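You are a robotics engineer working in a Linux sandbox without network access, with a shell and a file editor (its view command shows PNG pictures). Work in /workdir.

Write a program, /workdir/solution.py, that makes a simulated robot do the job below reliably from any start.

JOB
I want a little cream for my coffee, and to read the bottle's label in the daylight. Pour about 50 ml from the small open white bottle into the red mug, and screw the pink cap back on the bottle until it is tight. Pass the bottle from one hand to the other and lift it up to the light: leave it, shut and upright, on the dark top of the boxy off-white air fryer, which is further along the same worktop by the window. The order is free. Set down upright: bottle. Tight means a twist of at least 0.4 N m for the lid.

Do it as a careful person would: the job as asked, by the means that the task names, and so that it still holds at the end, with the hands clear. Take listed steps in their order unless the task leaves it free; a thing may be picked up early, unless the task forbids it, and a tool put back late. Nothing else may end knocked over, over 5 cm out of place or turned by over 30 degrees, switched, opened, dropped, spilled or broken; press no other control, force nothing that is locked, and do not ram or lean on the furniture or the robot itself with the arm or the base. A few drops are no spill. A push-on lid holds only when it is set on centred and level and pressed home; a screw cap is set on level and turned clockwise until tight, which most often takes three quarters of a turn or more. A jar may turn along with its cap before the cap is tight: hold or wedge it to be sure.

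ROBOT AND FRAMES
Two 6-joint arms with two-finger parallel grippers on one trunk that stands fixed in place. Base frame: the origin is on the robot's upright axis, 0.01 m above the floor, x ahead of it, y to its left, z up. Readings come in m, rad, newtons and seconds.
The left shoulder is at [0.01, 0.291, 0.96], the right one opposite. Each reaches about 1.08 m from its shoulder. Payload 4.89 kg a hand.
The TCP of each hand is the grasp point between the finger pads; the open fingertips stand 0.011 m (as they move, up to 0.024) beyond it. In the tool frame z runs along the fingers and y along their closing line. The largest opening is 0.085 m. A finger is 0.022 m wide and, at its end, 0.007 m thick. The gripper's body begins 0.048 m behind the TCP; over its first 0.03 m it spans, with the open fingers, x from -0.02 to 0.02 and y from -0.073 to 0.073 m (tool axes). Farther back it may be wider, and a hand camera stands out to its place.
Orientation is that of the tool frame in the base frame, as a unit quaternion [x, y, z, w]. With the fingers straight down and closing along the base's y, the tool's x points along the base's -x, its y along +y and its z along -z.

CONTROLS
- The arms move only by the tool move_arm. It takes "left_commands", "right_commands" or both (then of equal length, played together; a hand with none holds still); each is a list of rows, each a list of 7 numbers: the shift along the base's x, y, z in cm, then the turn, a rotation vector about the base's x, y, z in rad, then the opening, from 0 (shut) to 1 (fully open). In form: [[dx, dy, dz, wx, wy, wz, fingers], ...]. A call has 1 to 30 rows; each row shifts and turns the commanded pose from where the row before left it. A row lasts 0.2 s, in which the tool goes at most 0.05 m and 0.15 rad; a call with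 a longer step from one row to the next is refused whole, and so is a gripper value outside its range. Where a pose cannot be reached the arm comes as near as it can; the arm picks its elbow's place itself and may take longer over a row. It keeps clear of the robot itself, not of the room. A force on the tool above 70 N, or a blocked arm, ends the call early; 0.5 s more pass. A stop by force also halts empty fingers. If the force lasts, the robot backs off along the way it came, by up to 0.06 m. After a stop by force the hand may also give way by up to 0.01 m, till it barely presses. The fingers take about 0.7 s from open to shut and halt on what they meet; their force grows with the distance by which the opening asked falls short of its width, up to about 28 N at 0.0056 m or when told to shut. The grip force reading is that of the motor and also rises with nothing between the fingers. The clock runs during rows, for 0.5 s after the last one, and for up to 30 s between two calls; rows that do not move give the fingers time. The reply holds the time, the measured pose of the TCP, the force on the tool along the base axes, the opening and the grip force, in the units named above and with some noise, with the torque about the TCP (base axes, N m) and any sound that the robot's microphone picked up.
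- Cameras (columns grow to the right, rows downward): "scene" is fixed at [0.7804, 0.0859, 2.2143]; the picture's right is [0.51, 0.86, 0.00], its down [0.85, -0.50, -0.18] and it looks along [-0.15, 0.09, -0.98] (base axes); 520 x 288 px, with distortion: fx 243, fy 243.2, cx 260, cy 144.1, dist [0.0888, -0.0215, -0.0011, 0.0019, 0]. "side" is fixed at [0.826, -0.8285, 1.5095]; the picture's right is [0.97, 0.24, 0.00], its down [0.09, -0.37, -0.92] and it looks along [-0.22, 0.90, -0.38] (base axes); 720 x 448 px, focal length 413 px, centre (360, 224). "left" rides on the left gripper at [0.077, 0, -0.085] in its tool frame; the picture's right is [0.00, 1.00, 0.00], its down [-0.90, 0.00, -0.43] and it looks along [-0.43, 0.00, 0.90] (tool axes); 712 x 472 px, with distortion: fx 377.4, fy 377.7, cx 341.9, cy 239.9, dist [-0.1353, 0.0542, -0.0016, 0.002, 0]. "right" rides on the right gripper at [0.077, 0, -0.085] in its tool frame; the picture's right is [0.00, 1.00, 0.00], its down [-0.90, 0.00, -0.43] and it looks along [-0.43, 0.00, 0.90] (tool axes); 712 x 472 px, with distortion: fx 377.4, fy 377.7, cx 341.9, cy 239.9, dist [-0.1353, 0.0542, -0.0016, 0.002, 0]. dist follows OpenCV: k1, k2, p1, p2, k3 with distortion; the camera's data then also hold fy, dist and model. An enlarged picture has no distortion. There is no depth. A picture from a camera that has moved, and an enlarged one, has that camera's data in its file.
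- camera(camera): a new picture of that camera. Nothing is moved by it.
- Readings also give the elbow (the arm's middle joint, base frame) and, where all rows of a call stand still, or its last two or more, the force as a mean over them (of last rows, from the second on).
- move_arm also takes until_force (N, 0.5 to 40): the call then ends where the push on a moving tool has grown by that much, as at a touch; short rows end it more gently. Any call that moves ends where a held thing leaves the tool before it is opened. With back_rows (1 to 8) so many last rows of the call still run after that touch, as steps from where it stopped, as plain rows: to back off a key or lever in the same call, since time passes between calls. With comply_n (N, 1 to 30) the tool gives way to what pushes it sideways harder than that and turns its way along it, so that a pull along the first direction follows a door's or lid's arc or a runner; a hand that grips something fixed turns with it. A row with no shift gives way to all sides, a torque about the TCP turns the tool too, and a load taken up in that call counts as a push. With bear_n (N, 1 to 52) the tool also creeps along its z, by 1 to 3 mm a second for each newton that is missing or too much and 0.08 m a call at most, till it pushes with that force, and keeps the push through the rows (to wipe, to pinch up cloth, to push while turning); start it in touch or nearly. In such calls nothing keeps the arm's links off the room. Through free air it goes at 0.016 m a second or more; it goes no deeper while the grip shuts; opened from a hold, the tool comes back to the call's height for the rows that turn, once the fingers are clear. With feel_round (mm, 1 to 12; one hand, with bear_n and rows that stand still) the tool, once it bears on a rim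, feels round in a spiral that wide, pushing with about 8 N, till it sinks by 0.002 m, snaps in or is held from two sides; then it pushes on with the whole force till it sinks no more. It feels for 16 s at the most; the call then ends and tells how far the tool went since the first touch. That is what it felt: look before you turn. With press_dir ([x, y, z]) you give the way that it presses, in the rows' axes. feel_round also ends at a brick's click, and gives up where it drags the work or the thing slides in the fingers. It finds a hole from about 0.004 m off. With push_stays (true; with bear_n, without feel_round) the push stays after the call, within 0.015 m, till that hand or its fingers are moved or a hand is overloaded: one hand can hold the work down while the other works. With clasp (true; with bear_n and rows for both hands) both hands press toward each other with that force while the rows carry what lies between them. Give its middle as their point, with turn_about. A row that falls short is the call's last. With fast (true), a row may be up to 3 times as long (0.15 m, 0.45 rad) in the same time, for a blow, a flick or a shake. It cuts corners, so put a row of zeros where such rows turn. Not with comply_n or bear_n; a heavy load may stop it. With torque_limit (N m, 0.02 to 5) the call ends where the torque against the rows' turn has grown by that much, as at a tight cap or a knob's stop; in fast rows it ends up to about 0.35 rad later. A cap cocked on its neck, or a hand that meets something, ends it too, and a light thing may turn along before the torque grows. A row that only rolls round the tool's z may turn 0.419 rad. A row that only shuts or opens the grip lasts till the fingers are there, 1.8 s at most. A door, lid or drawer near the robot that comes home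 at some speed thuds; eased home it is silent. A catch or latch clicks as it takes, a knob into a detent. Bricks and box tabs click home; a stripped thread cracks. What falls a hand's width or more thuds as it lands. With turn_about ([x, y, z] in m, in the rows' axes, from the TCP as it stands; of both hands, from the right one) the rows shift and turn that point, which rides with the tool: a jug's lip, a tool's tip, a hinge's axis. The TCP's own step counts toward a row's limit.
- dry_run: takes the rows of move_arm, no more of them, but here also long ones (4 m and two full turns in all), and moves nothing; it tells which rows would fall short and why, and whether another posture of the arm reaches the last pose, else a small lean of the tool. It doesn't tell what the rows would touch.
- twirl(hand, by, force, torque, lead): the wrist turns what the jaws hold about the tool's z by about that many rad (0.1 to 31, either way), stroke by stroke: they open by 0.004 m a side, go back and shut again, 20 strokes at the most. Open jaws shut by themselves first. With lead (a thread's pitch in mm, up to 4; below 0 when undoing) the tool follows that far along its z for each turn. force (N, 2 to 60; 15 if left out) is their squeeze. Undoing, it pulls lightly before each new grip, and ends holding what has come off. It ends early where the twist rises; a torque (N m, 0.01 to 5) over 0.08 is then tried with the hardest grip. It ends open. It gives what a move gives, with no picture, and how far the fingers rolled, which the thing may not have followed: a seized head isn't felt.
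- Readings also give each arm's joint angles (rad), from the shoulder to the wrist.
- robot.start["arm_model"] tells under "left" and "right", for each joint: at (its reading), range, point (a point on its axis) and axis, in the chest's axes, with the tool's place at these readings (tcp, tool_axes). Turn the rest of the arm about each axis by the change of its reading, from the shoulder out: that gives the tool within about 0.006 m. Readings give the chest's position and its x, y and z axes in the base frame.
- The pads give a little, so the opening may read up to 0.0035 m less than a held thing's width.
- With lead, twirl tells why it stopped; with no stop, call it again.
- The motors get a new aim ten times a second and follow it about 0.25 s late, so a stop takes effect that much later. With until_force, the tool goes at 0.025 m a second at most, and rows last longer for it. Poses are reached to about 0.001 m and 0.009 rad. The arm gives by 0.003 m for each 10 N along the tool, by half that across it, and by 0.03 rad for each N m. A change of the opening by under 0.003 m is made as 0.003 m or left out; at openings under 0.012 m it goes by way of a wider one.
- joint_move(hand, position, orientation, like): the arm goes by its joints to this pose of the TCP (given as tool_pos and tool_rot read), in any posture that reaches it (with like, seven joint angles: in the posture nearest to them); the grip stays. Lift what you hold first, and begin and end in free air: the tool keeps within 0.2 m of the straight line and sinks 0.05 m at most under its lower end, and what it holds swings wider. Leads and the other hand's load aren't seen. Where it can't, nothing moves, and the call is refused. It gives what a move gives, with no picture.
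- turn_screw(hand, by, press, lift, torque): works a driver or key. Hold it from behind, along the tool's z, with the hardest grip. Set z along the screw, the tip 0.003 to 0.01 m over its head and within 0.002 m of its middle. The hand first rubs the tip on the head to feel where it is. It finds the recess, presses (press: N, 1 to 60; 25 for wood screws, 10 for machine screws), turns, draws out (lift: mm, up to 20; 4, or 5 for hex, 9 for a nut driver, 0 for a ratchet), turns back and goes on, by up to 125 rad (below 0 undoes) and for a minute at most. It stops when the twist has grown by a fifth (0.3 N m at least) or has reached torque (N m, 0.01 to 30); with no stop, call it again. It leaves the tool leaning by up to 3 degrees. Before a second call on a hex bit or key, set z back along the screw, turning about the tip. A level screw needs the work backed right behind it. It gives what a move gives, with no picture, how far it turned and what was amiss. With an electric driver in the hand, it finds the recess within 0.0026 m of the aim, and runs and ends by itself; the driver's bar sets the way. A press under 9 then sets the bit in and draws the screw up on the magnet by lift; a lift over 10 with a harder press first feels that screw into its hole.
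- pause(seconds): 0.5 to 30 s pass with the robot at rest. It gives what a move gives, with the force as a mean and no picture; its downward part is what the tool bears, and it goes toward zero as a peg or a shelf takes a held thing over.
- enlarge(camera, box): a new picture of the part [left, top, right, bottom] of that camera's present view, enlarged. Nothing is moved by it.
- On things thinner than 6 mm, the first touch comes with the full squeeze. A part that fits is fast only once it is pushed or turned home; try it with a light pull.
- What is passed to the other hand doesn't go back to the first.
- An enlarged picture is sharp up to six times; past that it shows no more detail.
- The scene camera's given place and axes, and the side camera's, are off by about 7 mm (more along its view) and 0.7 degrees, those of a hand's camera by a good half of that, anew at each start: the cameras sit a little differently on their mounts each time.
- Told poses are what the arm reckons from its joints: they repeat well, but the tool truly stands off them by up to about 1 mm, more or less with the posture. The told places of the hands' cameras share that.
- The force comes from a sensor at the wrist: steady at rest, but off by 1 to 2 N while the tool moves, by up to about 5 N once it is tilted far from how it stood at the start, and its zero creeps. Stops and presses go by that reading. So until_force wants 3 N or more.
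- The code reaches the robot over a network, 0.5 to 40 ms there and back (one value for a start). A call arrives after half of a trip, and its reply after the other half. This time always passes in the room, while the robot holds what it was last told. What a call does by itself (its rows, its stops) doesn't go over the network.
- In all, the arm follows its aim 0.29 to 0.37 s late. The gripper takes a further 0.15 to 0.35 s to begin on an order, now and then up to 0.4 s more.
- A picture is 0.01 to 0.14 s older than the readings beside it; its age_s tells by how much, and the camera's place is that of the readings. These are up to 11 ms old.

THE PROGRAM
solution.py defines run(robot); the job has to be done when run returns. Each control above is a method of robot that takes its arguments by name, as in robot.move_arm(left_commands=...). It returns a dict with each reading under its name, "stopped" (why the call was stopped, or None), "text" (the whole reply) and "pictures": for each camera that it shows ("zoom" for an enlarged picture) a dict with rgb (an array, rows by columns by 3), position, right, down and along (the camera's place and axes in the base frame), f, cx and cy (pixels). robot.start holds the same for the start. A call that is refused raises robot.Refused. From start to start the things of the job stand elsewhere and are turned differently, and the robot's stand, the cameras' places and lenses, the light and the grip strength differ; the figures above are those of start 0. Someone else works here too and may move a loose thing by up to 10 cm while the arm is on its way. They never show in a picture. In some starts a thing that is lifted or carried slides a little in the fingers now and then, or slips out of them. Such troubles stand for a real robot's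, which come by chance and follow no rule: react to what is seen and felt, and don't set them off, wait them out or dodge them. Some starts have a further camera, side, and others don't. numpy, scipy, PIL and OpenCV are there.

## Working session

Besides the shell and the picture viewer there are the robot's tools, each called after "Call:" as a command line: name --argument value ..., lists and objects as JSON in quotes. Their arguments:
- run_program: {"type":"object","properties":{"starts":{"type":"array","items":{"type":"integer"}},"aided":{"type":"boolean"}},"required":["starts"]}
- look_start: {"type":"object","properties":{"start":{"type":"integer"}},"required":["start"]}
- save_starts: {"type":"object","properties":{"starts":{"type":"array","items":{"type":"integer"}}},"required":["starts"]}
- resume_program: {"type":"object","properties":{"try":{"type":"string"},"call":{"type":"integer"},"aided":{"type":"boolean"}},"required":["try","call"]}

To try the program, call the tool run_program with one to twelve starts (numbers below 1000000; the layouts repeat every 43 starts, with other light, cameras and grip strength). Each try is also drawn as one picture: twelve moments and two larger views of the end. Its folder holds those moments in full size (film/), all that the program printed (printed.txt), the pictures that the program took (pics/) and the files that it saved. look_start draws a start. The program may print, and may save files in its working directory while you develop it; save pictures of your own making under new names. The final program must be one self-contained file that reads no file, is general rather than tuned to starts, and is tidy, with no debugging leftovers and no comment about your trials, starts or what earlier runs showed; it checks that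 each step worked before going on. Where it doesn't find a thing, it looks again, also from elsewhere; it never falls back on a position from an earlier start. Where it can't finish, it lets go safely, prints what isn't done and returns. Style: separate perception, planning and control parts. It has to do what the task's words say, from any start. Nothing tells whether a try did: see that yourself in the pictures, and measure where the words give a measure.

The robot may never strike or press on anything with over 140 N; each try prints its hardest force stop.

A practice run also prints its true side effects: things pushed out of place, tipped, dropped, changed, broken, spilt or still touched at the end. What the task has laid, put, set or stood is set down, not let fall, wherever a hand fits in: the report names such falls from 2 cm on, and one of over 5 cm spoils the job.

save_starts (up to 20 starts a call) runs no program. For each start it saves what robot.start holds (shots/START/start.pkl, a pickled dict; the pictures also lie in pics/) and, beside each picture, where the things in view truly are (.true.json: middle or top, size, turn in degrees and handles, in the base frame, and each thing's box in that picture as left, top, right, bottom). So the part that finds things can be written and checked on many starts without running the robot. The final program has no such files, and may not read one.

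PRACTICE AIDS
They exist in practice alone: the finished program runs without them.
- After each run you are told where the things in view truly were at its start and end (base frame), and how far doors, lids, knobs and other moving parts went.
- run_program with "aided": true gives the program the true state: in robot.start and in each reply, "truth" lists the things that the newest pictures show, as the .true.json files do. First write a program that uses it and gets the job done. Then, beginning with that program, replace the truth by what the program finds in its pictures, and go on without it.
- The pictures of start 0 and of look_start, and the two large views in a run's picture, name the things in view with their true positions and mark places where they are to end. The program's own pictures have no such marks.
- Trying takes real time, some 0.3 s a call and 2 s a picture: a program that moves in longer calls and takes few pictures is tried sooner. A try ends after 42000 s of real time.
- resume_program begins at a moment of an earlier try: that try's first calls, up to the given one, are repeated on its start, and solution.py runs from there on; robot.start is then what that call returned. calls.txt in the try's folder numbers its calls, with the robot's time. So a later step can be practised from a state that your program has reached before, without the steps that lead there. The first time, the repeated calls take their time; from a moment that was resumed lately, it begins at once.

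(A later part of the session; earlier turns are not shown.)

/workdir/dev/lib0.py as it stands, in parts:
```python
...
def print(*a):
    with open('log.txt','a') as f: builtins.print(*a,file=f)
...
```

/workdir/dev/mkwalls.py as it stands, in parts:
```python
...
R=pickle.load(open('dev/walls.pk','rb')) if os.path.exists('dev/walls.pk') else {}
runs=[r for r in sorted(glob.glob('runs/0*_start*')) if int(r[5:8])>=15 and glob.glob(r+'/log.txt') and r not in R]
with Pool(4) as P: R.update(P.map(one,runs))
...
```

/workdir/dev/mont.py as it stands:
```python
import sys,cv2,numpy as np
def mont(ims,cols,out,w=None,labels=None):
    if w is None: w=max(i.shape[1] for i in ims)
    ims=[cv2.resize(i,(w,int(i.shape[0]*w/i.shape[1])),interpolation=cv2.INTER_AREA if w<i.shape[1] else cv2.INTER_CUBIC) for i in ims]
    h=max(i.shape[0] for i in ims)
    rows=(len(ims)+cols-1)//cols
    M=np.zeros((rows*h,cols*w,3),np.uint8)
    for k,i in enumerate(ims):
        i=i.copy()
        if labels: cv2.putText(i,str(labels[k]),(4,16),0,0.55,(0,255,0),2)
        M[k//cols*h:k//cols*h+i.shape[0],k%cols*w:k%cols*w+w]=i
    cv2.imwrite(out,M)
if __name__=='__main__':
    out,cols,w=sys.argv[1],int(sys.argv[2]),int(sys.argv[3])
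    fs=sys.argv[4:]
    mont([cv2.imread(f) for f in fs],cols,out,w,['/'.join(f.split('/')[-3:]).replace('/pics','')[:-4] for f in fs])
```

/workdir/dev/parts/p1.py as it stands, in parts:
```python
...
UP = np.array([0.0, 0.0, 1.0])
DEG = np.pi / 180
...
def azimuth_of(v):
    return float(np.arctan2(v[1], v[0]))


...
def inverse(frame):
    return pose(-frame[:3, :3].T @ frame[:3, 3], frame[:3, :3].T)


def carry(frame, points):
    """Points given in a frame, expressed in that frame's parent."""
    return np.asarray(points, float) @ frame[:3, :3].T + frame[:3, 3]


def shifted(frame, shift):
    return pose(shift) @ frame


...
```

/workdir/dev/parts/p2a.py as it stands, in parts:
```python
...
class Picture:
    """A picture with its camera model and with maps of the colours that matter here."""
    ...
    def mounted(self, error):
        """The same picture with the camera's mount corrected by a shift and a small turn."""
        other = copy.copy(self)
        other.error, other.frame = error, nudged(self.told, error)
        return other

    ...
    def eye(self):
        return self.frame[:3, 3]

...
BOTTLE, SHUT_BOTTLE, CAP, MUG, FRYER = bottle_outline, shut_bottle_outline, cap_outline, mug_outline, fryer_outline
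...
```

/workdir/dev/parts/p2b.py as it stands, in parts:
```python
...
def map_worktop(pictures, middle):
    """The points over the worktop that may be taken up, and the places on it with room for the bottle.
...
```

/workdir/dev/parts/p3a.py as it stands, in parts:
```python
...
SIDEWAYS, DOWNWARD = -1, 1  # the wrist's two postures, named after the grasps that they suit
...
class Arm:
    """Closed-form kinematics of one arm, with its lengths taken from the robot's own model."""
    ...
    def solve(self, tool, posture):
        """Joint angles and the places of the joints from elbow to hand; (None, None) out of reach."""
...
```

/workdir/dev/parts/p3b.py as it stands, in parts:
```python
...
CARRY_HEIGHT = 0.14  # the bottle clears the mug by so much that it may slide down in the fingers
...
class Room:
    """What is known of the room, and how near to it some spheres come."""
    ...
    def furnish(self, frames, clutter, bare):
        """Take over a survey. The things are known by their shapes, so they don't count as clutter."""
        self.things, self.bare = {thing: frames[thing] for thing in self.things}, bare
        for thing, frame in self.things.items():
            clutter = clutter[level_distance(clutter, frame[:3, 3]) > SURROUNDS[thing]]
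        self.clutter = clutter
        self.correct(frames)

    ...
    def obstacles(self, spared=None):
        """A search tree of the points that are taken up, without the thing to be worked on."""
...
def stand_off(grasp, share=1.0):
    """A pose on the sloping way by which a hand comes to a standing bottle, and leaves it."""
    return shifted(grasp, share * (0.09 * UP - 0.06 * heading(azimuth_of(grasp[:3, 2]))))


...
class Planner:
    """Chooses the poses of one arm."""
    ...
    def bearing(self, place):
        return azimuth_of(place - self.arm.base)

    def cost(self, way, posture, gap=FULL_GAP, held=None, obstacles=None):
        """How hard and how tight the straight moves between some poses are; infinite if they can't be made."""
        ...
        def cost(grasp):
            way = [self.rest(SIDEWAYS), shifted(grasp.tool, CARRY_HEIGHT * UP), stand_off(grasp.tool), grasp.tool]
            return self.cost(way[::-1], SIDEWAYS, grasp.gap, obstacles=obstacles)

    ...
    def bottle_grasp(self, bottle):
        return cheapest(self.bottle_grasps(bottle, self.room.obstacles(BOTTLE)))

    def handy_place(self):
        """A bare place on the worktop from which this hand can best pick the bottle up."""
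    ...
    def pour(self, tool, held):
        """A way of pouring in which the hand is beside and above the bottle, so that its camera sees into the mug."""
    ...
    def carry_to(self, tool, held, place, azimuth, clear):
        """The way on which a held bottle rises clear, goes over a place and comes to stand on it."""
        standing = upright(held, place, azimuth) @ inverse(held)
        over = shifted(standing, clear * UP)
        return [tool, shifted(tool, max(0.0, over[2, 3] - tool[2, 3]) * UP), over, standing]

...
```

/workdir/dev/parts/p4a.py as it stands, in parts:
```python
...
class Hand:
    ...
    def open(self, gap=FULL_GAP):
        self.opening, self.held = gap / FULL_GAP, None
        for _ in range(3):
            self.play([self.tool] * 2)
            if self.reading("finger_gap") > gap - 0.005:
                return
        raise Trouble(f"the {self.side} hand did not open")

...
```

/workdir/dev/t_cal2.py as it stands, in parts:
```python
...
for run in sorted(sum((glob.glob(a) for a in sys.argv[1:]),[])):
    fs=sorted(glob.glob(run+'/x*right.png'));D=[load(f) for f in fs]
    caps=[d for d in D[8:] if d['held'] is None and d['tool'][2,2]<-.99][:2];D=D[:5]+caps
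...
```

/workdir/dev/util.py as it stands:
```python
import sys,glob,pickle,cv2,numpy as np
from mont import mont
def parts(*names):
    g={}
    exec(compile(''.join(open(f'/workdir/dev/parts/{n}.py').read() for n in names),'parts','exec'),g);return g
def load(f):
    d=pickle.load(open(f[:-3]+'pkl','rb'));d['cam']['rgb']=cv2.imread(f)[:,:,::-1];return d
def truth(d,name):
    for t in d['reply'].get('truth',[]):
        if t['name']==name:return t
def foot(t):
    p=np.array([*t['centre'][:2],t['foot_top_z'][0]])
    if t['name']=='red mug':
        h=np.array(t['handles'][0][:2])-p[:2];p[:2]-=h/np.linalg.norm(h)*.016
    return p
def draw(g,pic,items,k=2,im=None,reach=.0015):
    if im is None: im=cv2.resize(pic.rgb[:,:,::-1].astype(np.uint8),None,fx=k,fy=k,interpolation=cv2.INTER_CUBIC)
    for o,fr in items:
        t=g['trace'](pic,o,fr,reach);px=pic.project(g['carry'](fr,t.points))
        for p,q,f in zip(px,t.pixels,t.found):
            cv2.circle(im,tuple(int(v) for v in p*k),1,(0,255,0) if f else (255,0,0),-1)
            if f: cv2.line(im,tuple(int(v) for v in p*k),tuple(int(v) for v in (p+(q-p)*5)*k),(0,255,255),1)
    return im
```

```bash
cd /workdir; for s in 479 76419; do echo == $s; grep -v -E "   F |OBS|   T " runs/031_start$s/log.txt | cut -c1-210 | grep -v find_held | head -52; done; cat dev/t_relay.py
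```

```text
== 479
[0|0.0] >> work
[1|2.0] >> locate_fryer
[3|3.9] find_fryer -> q=0.36 [987.6, 122.2, 899.3] z[-0.003, 0.002, 1.0]
[5|5.4] find_fryer -> q=0.56 [891.0, -389.2, 905.5] z[-0.013, -0.011, 1.0]
[9|12.6] find_fryer -> q=0.97 [857.7, -445.1, 902.2] z[-0.007, 0.004, 1.0]
[10|16.3] >> survey
[14|23.0] >> survey_closely
[16|29.0] TEXT right hand out of reach, approached as far as the arm can: row 12 (row 12: the arm would meet the robot's body; short by 0.011 m and 0.105 rad)
[18|29.9] TEXT right hand out of reach, approached as far as the arm can: row 1 (row 1: the arm would meet the robot's body; short by 0.013 m and 0.07 rad)
[21|34.1] calibrate -> ([-0.0035, 0.0021, -0.0004, -0.0004, -0.0025, -0.0057], ([505.9, -773.0, 905.6] z[0.0, 0.0, 1.0], [477.3, -650.9, 905.6] z[0.0, 0.0, 1.0], [299.8, -761.2, 905.6] z[0.0, 0.0, 1.0]))
[21|34.1] survey_closely -> True
[21|34.1] >> pass_the_other_way
[21|34.1] >> carry_out
[24|45.5] >> sees_change
[25|45.5] find_near bottle -> q=0.00 None
[25|45.5] find_near cap -> q=0.00 None
[25|45.5] find_near mug -> q=0.00 None
[25|45.5] sees_change -> False
[27|50.8] >> close_in
[27|50.8] >> confirm
[28|50.8] find_near bottle -> q=0.96 [506.5, -774.4, 905.5] z[0.0, 0.0, 1.0]
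[28|50.8] calibrate -> ([-0.0031, 0.0023, -0.002, -0.0007, -0.003, -0.0032], ([505.2, -773.0, 906.6] z[0.0, 0.0, 1.0], [476.9, -650.5, 906.6] z[0.0, 0.0, 1.0], [298.9, -760.6, 906.6] z[0.0, 0.0, 1.0]))
[28|50.8] confirm bottle -> True
[30|53.3] find_near bottle -> q=0.97 [505.1, -773.0, 906.0] z[0.0, 0.0, 1.0]
[32|56.5] find_near bottle -> q=0.97 [505.5, -773.6, 905.7] z[0.0, 0.0, 1.0]
[32|56.5] close_in -> True
[32|56.5] >> lift_off
[41|64.1] lift_off -> True
[41|64.1] >> run
[43|68.1] find_near mug -> q=0.86 [299.1, -760.6, 906.1] z[0.0, 0.0, 1.0]
[43|68.1] >> dose
[43|68.1] >> trickle
[95|112.3] trickle -> True
[104|119.8] dose -> True
[105|122.8] >> relay
[105|122.8] >> put_back
[107|125.6] >> bring
[107|125.6] !! bring the place for the bottle is out of reach
[107|125.6] !! put_back the place for the bottle is out of reach
[107|125.6] !! relay the place for the bottle is out of reach
[107|125.6] !! carry_out the place for the bottle is out of reach
[107|125.6] !! work the place for the bottle is out of reach
[107|125.6] >> let_go_safely
[109|128.4] >> put_back
[111|129.9] >> bring
[113|132.4] bring -> [0.5055, -0.7736, 0.9066]
[113|132.4] >> set_down
[115|140.8]    touch stopped in row 27 
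[116|142.1]    touch stopped in row 4 (
== 76419
[0|0.0] >> work
[1|1.6] >> locate_fryer
[3|3.2] find_fryer -> q=0.62 [712.1, -100.7, 892.6] z[0.023, -0.021, 1.0]
[5|4.8] find_fryer -> q=0.42 [845.9, 316.5, 896.2] z[-0.0, 0.0, 1.0]
[9|12.1] find_fryer -> q=0.97 [761.8, -499.8, 912.7] z[-0.001, 0.008, 1.0]
[10|15.9] >> survey
[14|22.5] >> survey_closely
[16|28.5] TEXT right hand out of reach, approached as far as the arm can: row 12 (row 12: the arm would meet the robot's body; short by 0.01 m and 0.105 rad)
[18|29.4] TEXT right hand out of reach, approached as far as the arm can: row 1 (row 1: the arm would meet the robot's body; short by 0.007 m and 0.035 rad)
[21|33.4] calibrate -> ([-0.0022, 0.0041, 0.0011, 0.0027, -0.0068, -0.0036], ([390.2, -776.0, 906.3] z[0.0, 0.0, 1.0], [371.4, -669.5, 906.3] z[0.0, 0.0, 1.0], [279.5, -847.0, 906.3] z[0.0, 0.0, 1.0]))
[21|33.4] survey_closely -> True
[21|33.4] >> pass_the_other_way
[21|33.4] >> carry_out
[26|51.6] >> sees_change
[27|51.6] find_near bottle -> q=0.00 None
[27|51.6] find_near cap -> q=0.00 None
[27|51.6] find_near mug -> q=0.00 None
[27|51.6] sees_change -> False
[29|57.0] >> close_in
[29|57.0] >> confirm
[30|57.0] find_near bottle -> q=0.96 [388.6, -775.6, 904.7] z[0.0, 0.0, 1.0]
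[30|57.0] calibrate -> ([-0.0031, 0.0032, 0.0032, 0.0022, -0.0062, -0.0031], ([390.6, -777.3, 904.0] z[0.0, 0.0, 1.0], [371.9, -670.6, 904.0] z[0.0, 0.0, 1.0], [279.9, -848.3, 904.0] z[0.0, 0.0, 1.0]))
[30|57.0] confirm bottle -> True
[32|59.7] find_near bottle -> q=0.97 [390.3, -777.5, 904.1] z[0.0, 0.0, 1.0]
[34|62.9] find_near bottle -> q=0.98 [390.4, -777.6, 903.7] z[0.0, 0.0, 1.0]
[34|62.9] close_in -> True
[34|62.9] >> lift_off
[43|70.5] lift_off -> True
[43|70.5] >> run
[45|74.0] find_near mug -> q=0.74 [280.0, -848.7, 903.2] z[0.0, 0.0, 1.0]
[45|74.0] >> dose
[45|74.0] >> trickle
[97|118.5] trickle -> True
[106|126.0] dose -> True
[107|129.0] >> relay
[107|129.0] >> put_back
[109|131.2] >> bring
[109|131.2] !! bring the place for the bottle is out of reach
[109|131.2] !! put_back the place for the bottle is out of reach
[109|131.2] !! relay the place for the bottle is out of reach
[109|131.2] !! carry_out the place for the bottle is out of reach
[109|131.2] !! work the place for the bottle is out of reach
[109|131.2] >> let_go_safely
[111|134.1] >> put_back
[113|135.6] >> bring
[115|137.7] bring -> [0.3904, -0.7776, 0.904]
[115|137.7] >> set_down
[117|145.9]    touch stopped in row 25 
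[118|147.0]    touch stopped in row 3 (
from util import *
import time
g=parts('p1','p2a','p2b','p3a','p3b');globals().update({k:v for k,v in g.items() if not k.startswith('__')})
S=pickle.load(open('shots/0/start.pkl','rb'))
oc=g['cheapest']
def ch(o):
    o=list(o);b=oc(o)
    for p,pl,c in o:
        if pl is b: ch.c=round(c(pl),2)
    return b
g['cheapest']=ch
run='runs/013_start436'
D=[load(f) for f in sorted(glob.glob(run+'/x*.png')) if 'lol' not in f];T={}
for d in D+[load(f) for f in glob.glob(run+'/x*lol?.png')]:
    for t in d['reply']['truth']:T[t['name']]=t
e,F=pickle.load(open(run+'/cal.pk','rb'));room=Room();F=dict(zip((BOTTLE,MUG,CAP),F.values()))
t=T['air fryer'];room.fryer=pose(foot(t),turn(UP*(t['yaw']+90)*DEG))
PP=[Picture(d['cam']).mounted(e) for d in D];F[MUG]=turned_by_handle(PP,F[MUG]);room.furnish(F,*map_worktop(PP,(F[BOTTLE][:3,3]+F[MUG][:3,3])/2))
R,L=Planner(Arm(S,'right'),room),Planner(Arm(S,'left'),room);az=lambda T:round(azimuth_of(T[:3,2])/DEG)
G,gap=R.bottle_grasp(F[BOTTLE]);held=inverse(G)@room.things.pop(BOTTLE);t0=time.time()
print(L.reaches_fryer());p=L.handy_place();print(p,ch.c,time.time()-t0,carry(inverse(room.fryer),p))
G2=L.bottle_grasp(pose(p));print(az(G2.tool),G2.gap,L.arm.solve(G2.tool,-1)[0])
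w=R.onto_worktop(R.waiting(held),held,p);print(az(w[-1]),ch.c)
for po in(1,-1):print(R.parking(po)[-1][:3,3],R.cost([R.rest(po),*R.parking(po)],po))
print(carry(inverse(room.fryer),room.bare).min(0))
```

View /workdir/runs/031_start76419/film.png

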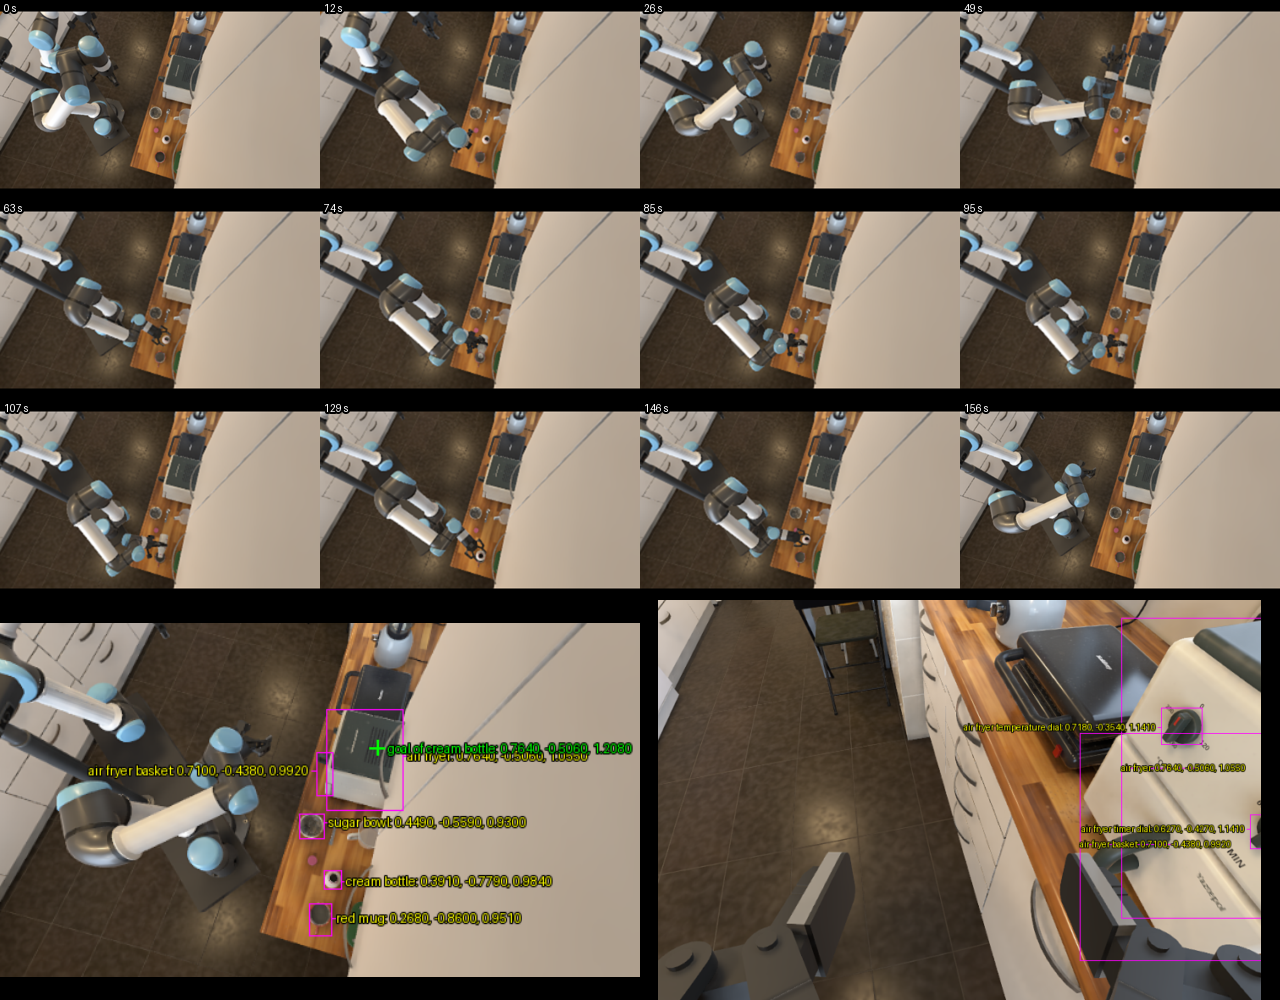

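```bash
cd /workdir; cat > dev/mkrooms.py <<'E'
"""Rebuilds the surveyed room of each dbg run -> dev/rooms.pk"""
from util import *
from multiprocessing import Pool
import os
globals().update(parts('p1','p2a','p2b','p3a','p3b'))
def one(run):
    L=open(run+'/log.txt').read().splitlines();n=lambda l:int(l[1:l.index('|')])
    try:
        b=next(i for i,l in enumerate(L) if 'survey_closely -> True' in l);a=max(i for i,l in enumerate(L[:b]) if '>> survey_closely' in l)
    except StopIteration: return run,None
    fs=sorted(glob.glob(run+'/x*right.png'));k=lambda f:int(f.split('/x')[1][:3])
    nxt=load(next(f for f in fs if k(f)>n(L[b])));r=nxt['room']
    P=[Picture(load(f)['cam']).mounted(nxt['error']) for f in fs if n(L[a])<=k(f)<=n(L[b])]
    pl=[r[t][:3,3] for t in('bottle','cap','mug')];c,bare=map_worktop(P,(np.min(pl,0)+np.max(pl,0))/2)
    return run,dict(r,clutter=c,bare=bare)
R=pickle.load(open('dev/rooms.pk','rb')) if os.path.exists('dev/rooms.pk') else {}
runs=[r for r in sorted(glob.glob('runs/0*_start*')) if (int(r[5:8]) in(17,19) or int(r[5:8])>=28) and glob.glob(r+'/log.txt') and r not in R]
with Pool(4) as P: R.update(P.map(one,runs))
pickle.dump(R,open('dev/rooms.pk','wb'));print(sum(v is not None for v in R.values()))
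E
export OMP_NUM_THREADS=1; python3 dev/mkrooms.py; cat > dev/rooms.py <<'E'
from util import *
import time
np.set_printoptions(suppress=True,precision=3)
g=parts('p1','p2a','p2b','p3a','p3b');globals().update({k:v for k,v in g.items() if not k.startswith('__')})
S=pickle.load(open('shots/0/start.pkl','rb'));RR={k[5:].replace('_start',':'):v for k,v in pickle.load(open('dev/rooms.pk','rb')).items() if v}
def mk(k,T=np.eye(4)):
    r=RR[k];room=Room();room.fryer=T@r['fryer']
    room.furnish({BOTTLE:T@r['bottle'],CAP:T@r['cap'],MUG:T@r['mug']},carry(T,r['clutter']),carry(T,r['bare']))
    return room,Planner(Arm(S,'right'),room),Planner(Arm(S,'left'),room)
az=lambda T:round(azimuth_of(T[:3,2])/DEG)
E
cat > dev/t_tmp.py <<'E'
from rooms import *
for k in '031:479','031:76419':
    room,R,L=mk(k);G,gap=R.bottle_grasp(room.things[BOTTLE]);held=inverse(G)@room.things.pop(BOTTLE)
    tool=R.pour(shifted(G,.14*UP),held).tool(room.things[MUG],held,0,True);p=L.handy_place()
    print(k,'place',p,carry(inverse(room.fryer),p),'from',tool[:3,3],az(tool))
    for aside in range(-60,61,15):
        w=R.carry_to(tool,held,p,R.bearing(p)+aside*DEG,CARRY_HEIGHT);w.append(stand_off(w[-1]))
        print(aside,az(w[-1]),[round(R.cost([a,b],SIDEWAYS,obstacles=room.obstacles()),1) for a,b in zip(w,w[1:])],[R.arm.solve(t,SIDEWAYS)[0] for t in w[2:]])
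print(R.arm.limits.T)
E
python3 dev/t_tmp.py | cut -c1-260
```

```text
Traceback (most recent call last):
  File "/workdir/dev/mkrooms.py", line 18, in <module>
    with Pool(4) as P: R.update(P.map(one,runs))
                       ~~~~~~~~^^^^^^^^^^^^^^^^^
TypeError: cannot convert dictionary update sequence element #6 to a sequence
Traceback (most recent call last):
  File "/workdir/dev/t_tmp.py", line 1, in <module>
    from rooms import *
  File "/workdir/dev/rooms.py", line 5, in <module>
    S=pickle.load(open('shots/0/start.pkl','rb'));RR={k[5:].replace('_start',':'):v for k,v in pickle.load(open('dev/rooms.pk','rb')).items() if v}
                                                                                                           ~~~~^^^^^^^^^^^^^^^^^^^^^
FileNotFoundError: [Errno 2] No such file or directory: 'dev/rooms.pk'
```

Call:
save_starts --starts '[700001,700002,700003,700004,700005,700006,700007,700008,700009,700010,700011,700012,700013,700014,700015,700016,700017,700018,700019,700020]'

```text
shots/700001: start.pkl, pics/000_scene.true.json, pics/000_right.true.json, pics/000_left.true.json, pics/000_side.true.json
shots/700002: start.pkl, pics/000_scene.true.json, pics/000_right.true.json, pics/000_left.true.json, pics/000_side.true.json
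shots/700003: start.pkl, pics/000_scene.true.json, pics/000_right.true.json, pics/000_left.true.json, pics/000_side.true.json
shots/700004: start.pkl, pics/000_scene.true.json, pics/000_right.true.json, pics/000_left.true.json, pics/000_side.true.json
shots/700005: start.pkl, pics/000_scene.true.json, pics/000_right.true.json, pics/000_left.true.json, pics/000_side.true.json
shots/700006: start.pkl, pics/000_scene.true.json, pics/000_right.true.json, pics/000_left.true.json, pics/000_side.true.json
shots/700007: start.pkl, pics/000_scene.true.json, pics/000_right.true.json, pics/000_left.true.json, pics/000_side.true.json
shots/700008: start.pkl, pics/000_scene.true.json, pics/000_right.true.json, pics/000_left.true.json, pics/000_side.true.json
shots/700009: start.pkl, pics/000_scene.true.json, pics/000_right.true.json, pics/000_left.true.json, pics/000_side.true.json
shots/700010: start.pkl, pics/000_scene.true.json, pics/000_right.true.json, pics/000_left.true.json, pics/000_side.true.json
shots/700011: start.pkl, pics/000_scene.true.json, pics/000_right.true.json, pics/000_left.true.json, pics/000_side.true.json
shots/700012: start.pkl, pics/000_scene.true.json, pics/000_right.true.json, pics/000_left.true.json, pics/000_side.true.json
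shots/700013: start.pkl, pics/000_scene.true.json, pics/000_right.true.json, pics/000_left.true.json, pics/000_side.true.json
shots/700014: start.pkl, pics/000_scene.true.json, pics/000_right.true.json, pics/000_left.true.json, pics/000_side.true.json
shots/700015: start.pkl, pics/000_scene.true.json, pics/000_right.true.json, pics/000_left.true.json, pics/000_side.true.json
shots/700016: start.pkl, pics/000_scene.true.json, pics/000_right.true.json, pics/000_left.true.json, pics/000_side.true.json
shots/700017: start.pkl, pics/000_scene.true.json, pics/000_right.true.json, pics/000_left.true.json, pics/000_side.true.json
shots/700018: start.pkl, pics/000_scene.true.json, pics/000_right.true.json, pics/000_left.true.json, pics/000_side.true.json
shots/700019: start.pkl, pics/000_scene.true.json, pics/000_right.true.json, pics/000_left.true.json, pics/000_side.true.json
shots/700020: start.pkl, pics/000_scene.true.json, pics/000_right.true.json, pics/000_left.true.json, pics/000_side.true.json
```

```bash
cd /workdir; export OMP_NUM_THREADS=1; python3 - <<'E'
f='dev/mkrooms.py';s=open(f).read()
s=s.replace("    nxt=load(next(","    if not any(k(f)>n(L[b]) for f in fs): return run,None\n    nxt=load(next(")
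open(f,'w').write(s)
E
python3 dev/mkrooms.py 2>&1 | tail -5; python3 dev/t_tmp.py | cut -c1-260
cat > dev/stands.py <<'E'
import json,glob,numpy as np
o=[]
for d in glob.glob('shots/*'):
    T={}
    for f in glob.glob(d+'/pics/*.true.json'):
        j=json.load(open(f));T.update({t['name']:t for t in (j if isinstance(j,list) else j['things'])})
    if 'air fryer' in T: t=T['air fryer'];n=int(d[6:]);o.append((t['yaw']+90,n,n%43,t['centre'][:2]))
o.sort();print(len(o),o[:9],o[-3:],sep='\n')
E
python3 dev/stands.py
```

```text
47
031:479 place [ 0.603 -0.412  0.906] [-0.202 -0.159  0.   ] from [ 0.31  -0.749  1.124] -75
-60 -59 [0.0, np.float64(0.2), np.float64(0.2), np.float64(2.3)] [array([ 0.183,  0.276,  0.   ,  1.604, -0.075, -2.761,  0.358]), array([ 0.183,  0.428,  0.   ,  1.79 ,  0.264, -2.761,  0.358]), array([ 0.31 ,  0.358,  0.   ,  1.649, -0.119, -2.875,  0.54 ])]
-45 -44 [0.0, np.float64(0.0), np.float64(0.0), np.float64(0.0)] [array([ 0.108,  0.091,  0.   ,  1.813,  0.117, -2.438,  0.166]), array([ 0.108,  0.265,  0.   ,  2.014,  0.492, -2.438,  0.166]), array([ 0.237,  0.108,  0.   ,  1.936,  0.216, -2.563,  0.217])]
-30 -29 [0.0, 0.0, 0.0, 0.0] [array([-0.028, -0.059,  0.   ,  1.963,  0.176, -2.047,  0.073]), array([-0.028,  0.134,  0.   ,  2.18 ,  0.586, -2.047,  0.073]), array([ 0.07 , -0.099,  0.   ,  2.139,  0.302, -2.143,  0.091])]
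-15 -14 [0.0, 0.0, 0.0, 0.0] [array([-0.224, -0.167,  0.   ,  2.056,  0.179, -1.593,  0.003]), array([-0.224,  0.038,  0.   ,  2.288,  0.615, -1.593,  0.003]), array([-0.218, -0.272,  0.   ,  2.272,  0.29 , -1.599,  0.004])]
0 1 [0.0, 0.0, np.float64(0.1), np.float64(0.1)] [array([-0.443, -0.203,  0.   ,  2.086,  0.156, -1.118, -0.068]), array([-0.443,  0.005,  0.   ,  2.322,  0.601, -1.118, -0.068]), array([-0.569, -0.337,  0.   ,  2.315,  0.24 , -0.993, -0.092])]
15 16 [0.0, 0.0, np.float64(1.5), np.float64(1.5)] [array([-0.618, -0.146,  0.   ,  2.043,  0.105, -0.688, -0.172]), array([-0.618,  0.059,  0.   ,  2.27 ,  0.537, -0.688, -0.172]), array([-0.813, -0.226,  0.   ,  2.249,  0.158, -0.5  , -0.26 ])]
30 31 [0.0, 0.4, np.float64(6.9), np.float64(8.6)] [array([-0.714,  0.008,  0.   ,  1.919, -0.067, -0.346, -0.4  ]), array([-0.714,  0.201,  0.   ,  2.123,  0.33 , -0.346, -0.4  ]), array([-0.903,  0.078,  0.   ,  2.055, -0.267, -0.19 , -0.82 ])]
45 46 [0.0, np.float64(2.8), np.float64(34.8), inf] [array([-0.744,  0.337,  0.   ,  1.727, -0.894, -0.142, -1.385]), array([-0.744,  0.544,  0.   ,  1.852, -0.561, -0.142, -1.385]), None]
60 61 [0.0, inf, inf, inf] [array([-0.73 ,  0.515,  0.   ,  1.77 ,  4.426, -0.261, -2.587]), array([-0.73 ,  0.772,  0.   ,  1.807,  4.719, -0.261, -2.587]), array([-0.857,  0.588,  0.   ,  1.849,  4.399, -0.375, -2.776])]
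031:76419 place [ 0.755 -0.258  0.906] [-0.193  0.146  0.   ] from [ 0.291 -0.836  1.124] -83
-60 -47 [0.0, inf, np.float64(0.9), np.float64(1.4)] [array([ 0.35 ,  0.655,  0.   ,  1.031, -0.23 , -2.717,  0.316]), array([ 0.35 ,  0.75 ,  0.   ,  1.238,  0.072, -2.717,  0.316]), array([ 0.443,  0.678,  0.   ,  1.13 , -0.195, -2.803,  0.41 ])]
-45 -32 [0.0, inf, inf, inf] [array([ 0.293,  0.468,  0.   ,  1.318,  0.005, -2.41 ,  0.157]), array([ 0.293,  0.589,  0.   ,  1.511,  0.319, -2.41 ,  0.157]), array([ 0.38 ,  0.447,  0.   ,  1.483,  0.127, -2.494,  0.187])]
-30 -17 [0.0, inf, inf, inf] [array([ 0.201,  0.336,  0.   ,  1.505,  0.111, -2.061,  0.075]), array([ 0.201,  0.475,  0.   ,  1.695,  0.441, -2.061,  0.075]), array([ 0.264,  0.281,  0.   ,  1.715,  0.261, -2.123,  0.087])]
-15 -2 [0.0, inf, inf, inf] [array([ 0.077,  0.252,  0.   ,  1.615,  0.156, -1.68 ,  0.015]), array([ 0.077,  0.403,  0.   ,  1.808,  0.499, -1.68 ,  0.015]), array([ 0.094,  0.169,  0.   ,  1.856,  0.313, -1.696,  0.018])]
0 13 [0.0, inf, inf, inf] [array([-0.058,  0.225,  0.   ,  1.65 ,  0.159, -1.287, -0.041]), array([-0.058,  0.379,  0.   ,  1.844,  0.507, -1.287, -0.041]), array([-0.101,  0.13 ,  0.   ,  1.902,  0.314, -1.244, -0.048])]
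15 28 [0.0, inf, inf, inf] [array([-0.179,  0.261,  0.   ,  1.606,  0.118, -0.909, -0.11 ]), array([-0.179,  0.41 ,  0.   ,  1.798,  0.46 , -0.909, -0.11 ]), array([-0.269,  0.18 ,  0.   ,  1.844,  0.263, -0.821, -0.131])]
30 43 [0.0, inf, inf, inf] [array([-0.265,  0.36 ,  0.   ,  1.477,  0.005, -0.569, -0.221]), array([-0.265,  0.498,  0.   ,  1.666,  0.331, -0.569, -0.221]), array([-0.374,  0.317,  0.   ,  1.677,  0.107, -0.464, -0.285])]
45 58 [0.0, inf, inf, inf] [array([-0.311,  0.543,  0.   ,  1.231, -0.32 , -0.282, -0.506]), array([-0.311,  0.662,  0.   ,  1.417, -0.016, -0.282, -0.506]), array([-0.42 ,  0.579,  0.   ,  1.352, -0.44 , -0.195, -0.791])]
60 73 [0.0, inf, inf, inf] [array([-0.323,  0.891,  0.   ,  0.907,  4.746, -0.142, -1.767]), None, array([-0.421,  0.902,  0.   ,  1.153,  4.467, -0.188, -2.308])]
[[-2.967 -1.658  0.     0.035 -1.152 -2.967 -3.054]
 [ 2.967  1.955  0.     2.862  4.765  2.967  3.054]]
66
[(-46.0, 6, 6, [0.85, -0.448]), (-46.0, 49, 6, [0.85, -0.448]), (-12.0, 41, 41, [0.831, 0.205]), (-10.0, 4, 4, [0.879, 0.269]), (-10.0, 700001, 4, [0.879, 0.269]), (-9.0, 9, 9, [0.874, 0.251]), (-9.0, 700006, 9, [0.874, 0.251]), (-8.0, 38, 38, [0.791, 0.3]), (-7.0, 19, 19, [0.856, 0.223])]
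[(6.0, 42, 42, [0.807, 0.433]), (6.0, 44, 1, [0.871, 0.449]), (10.0, 34, 34, [0.81, 0.377])]
```

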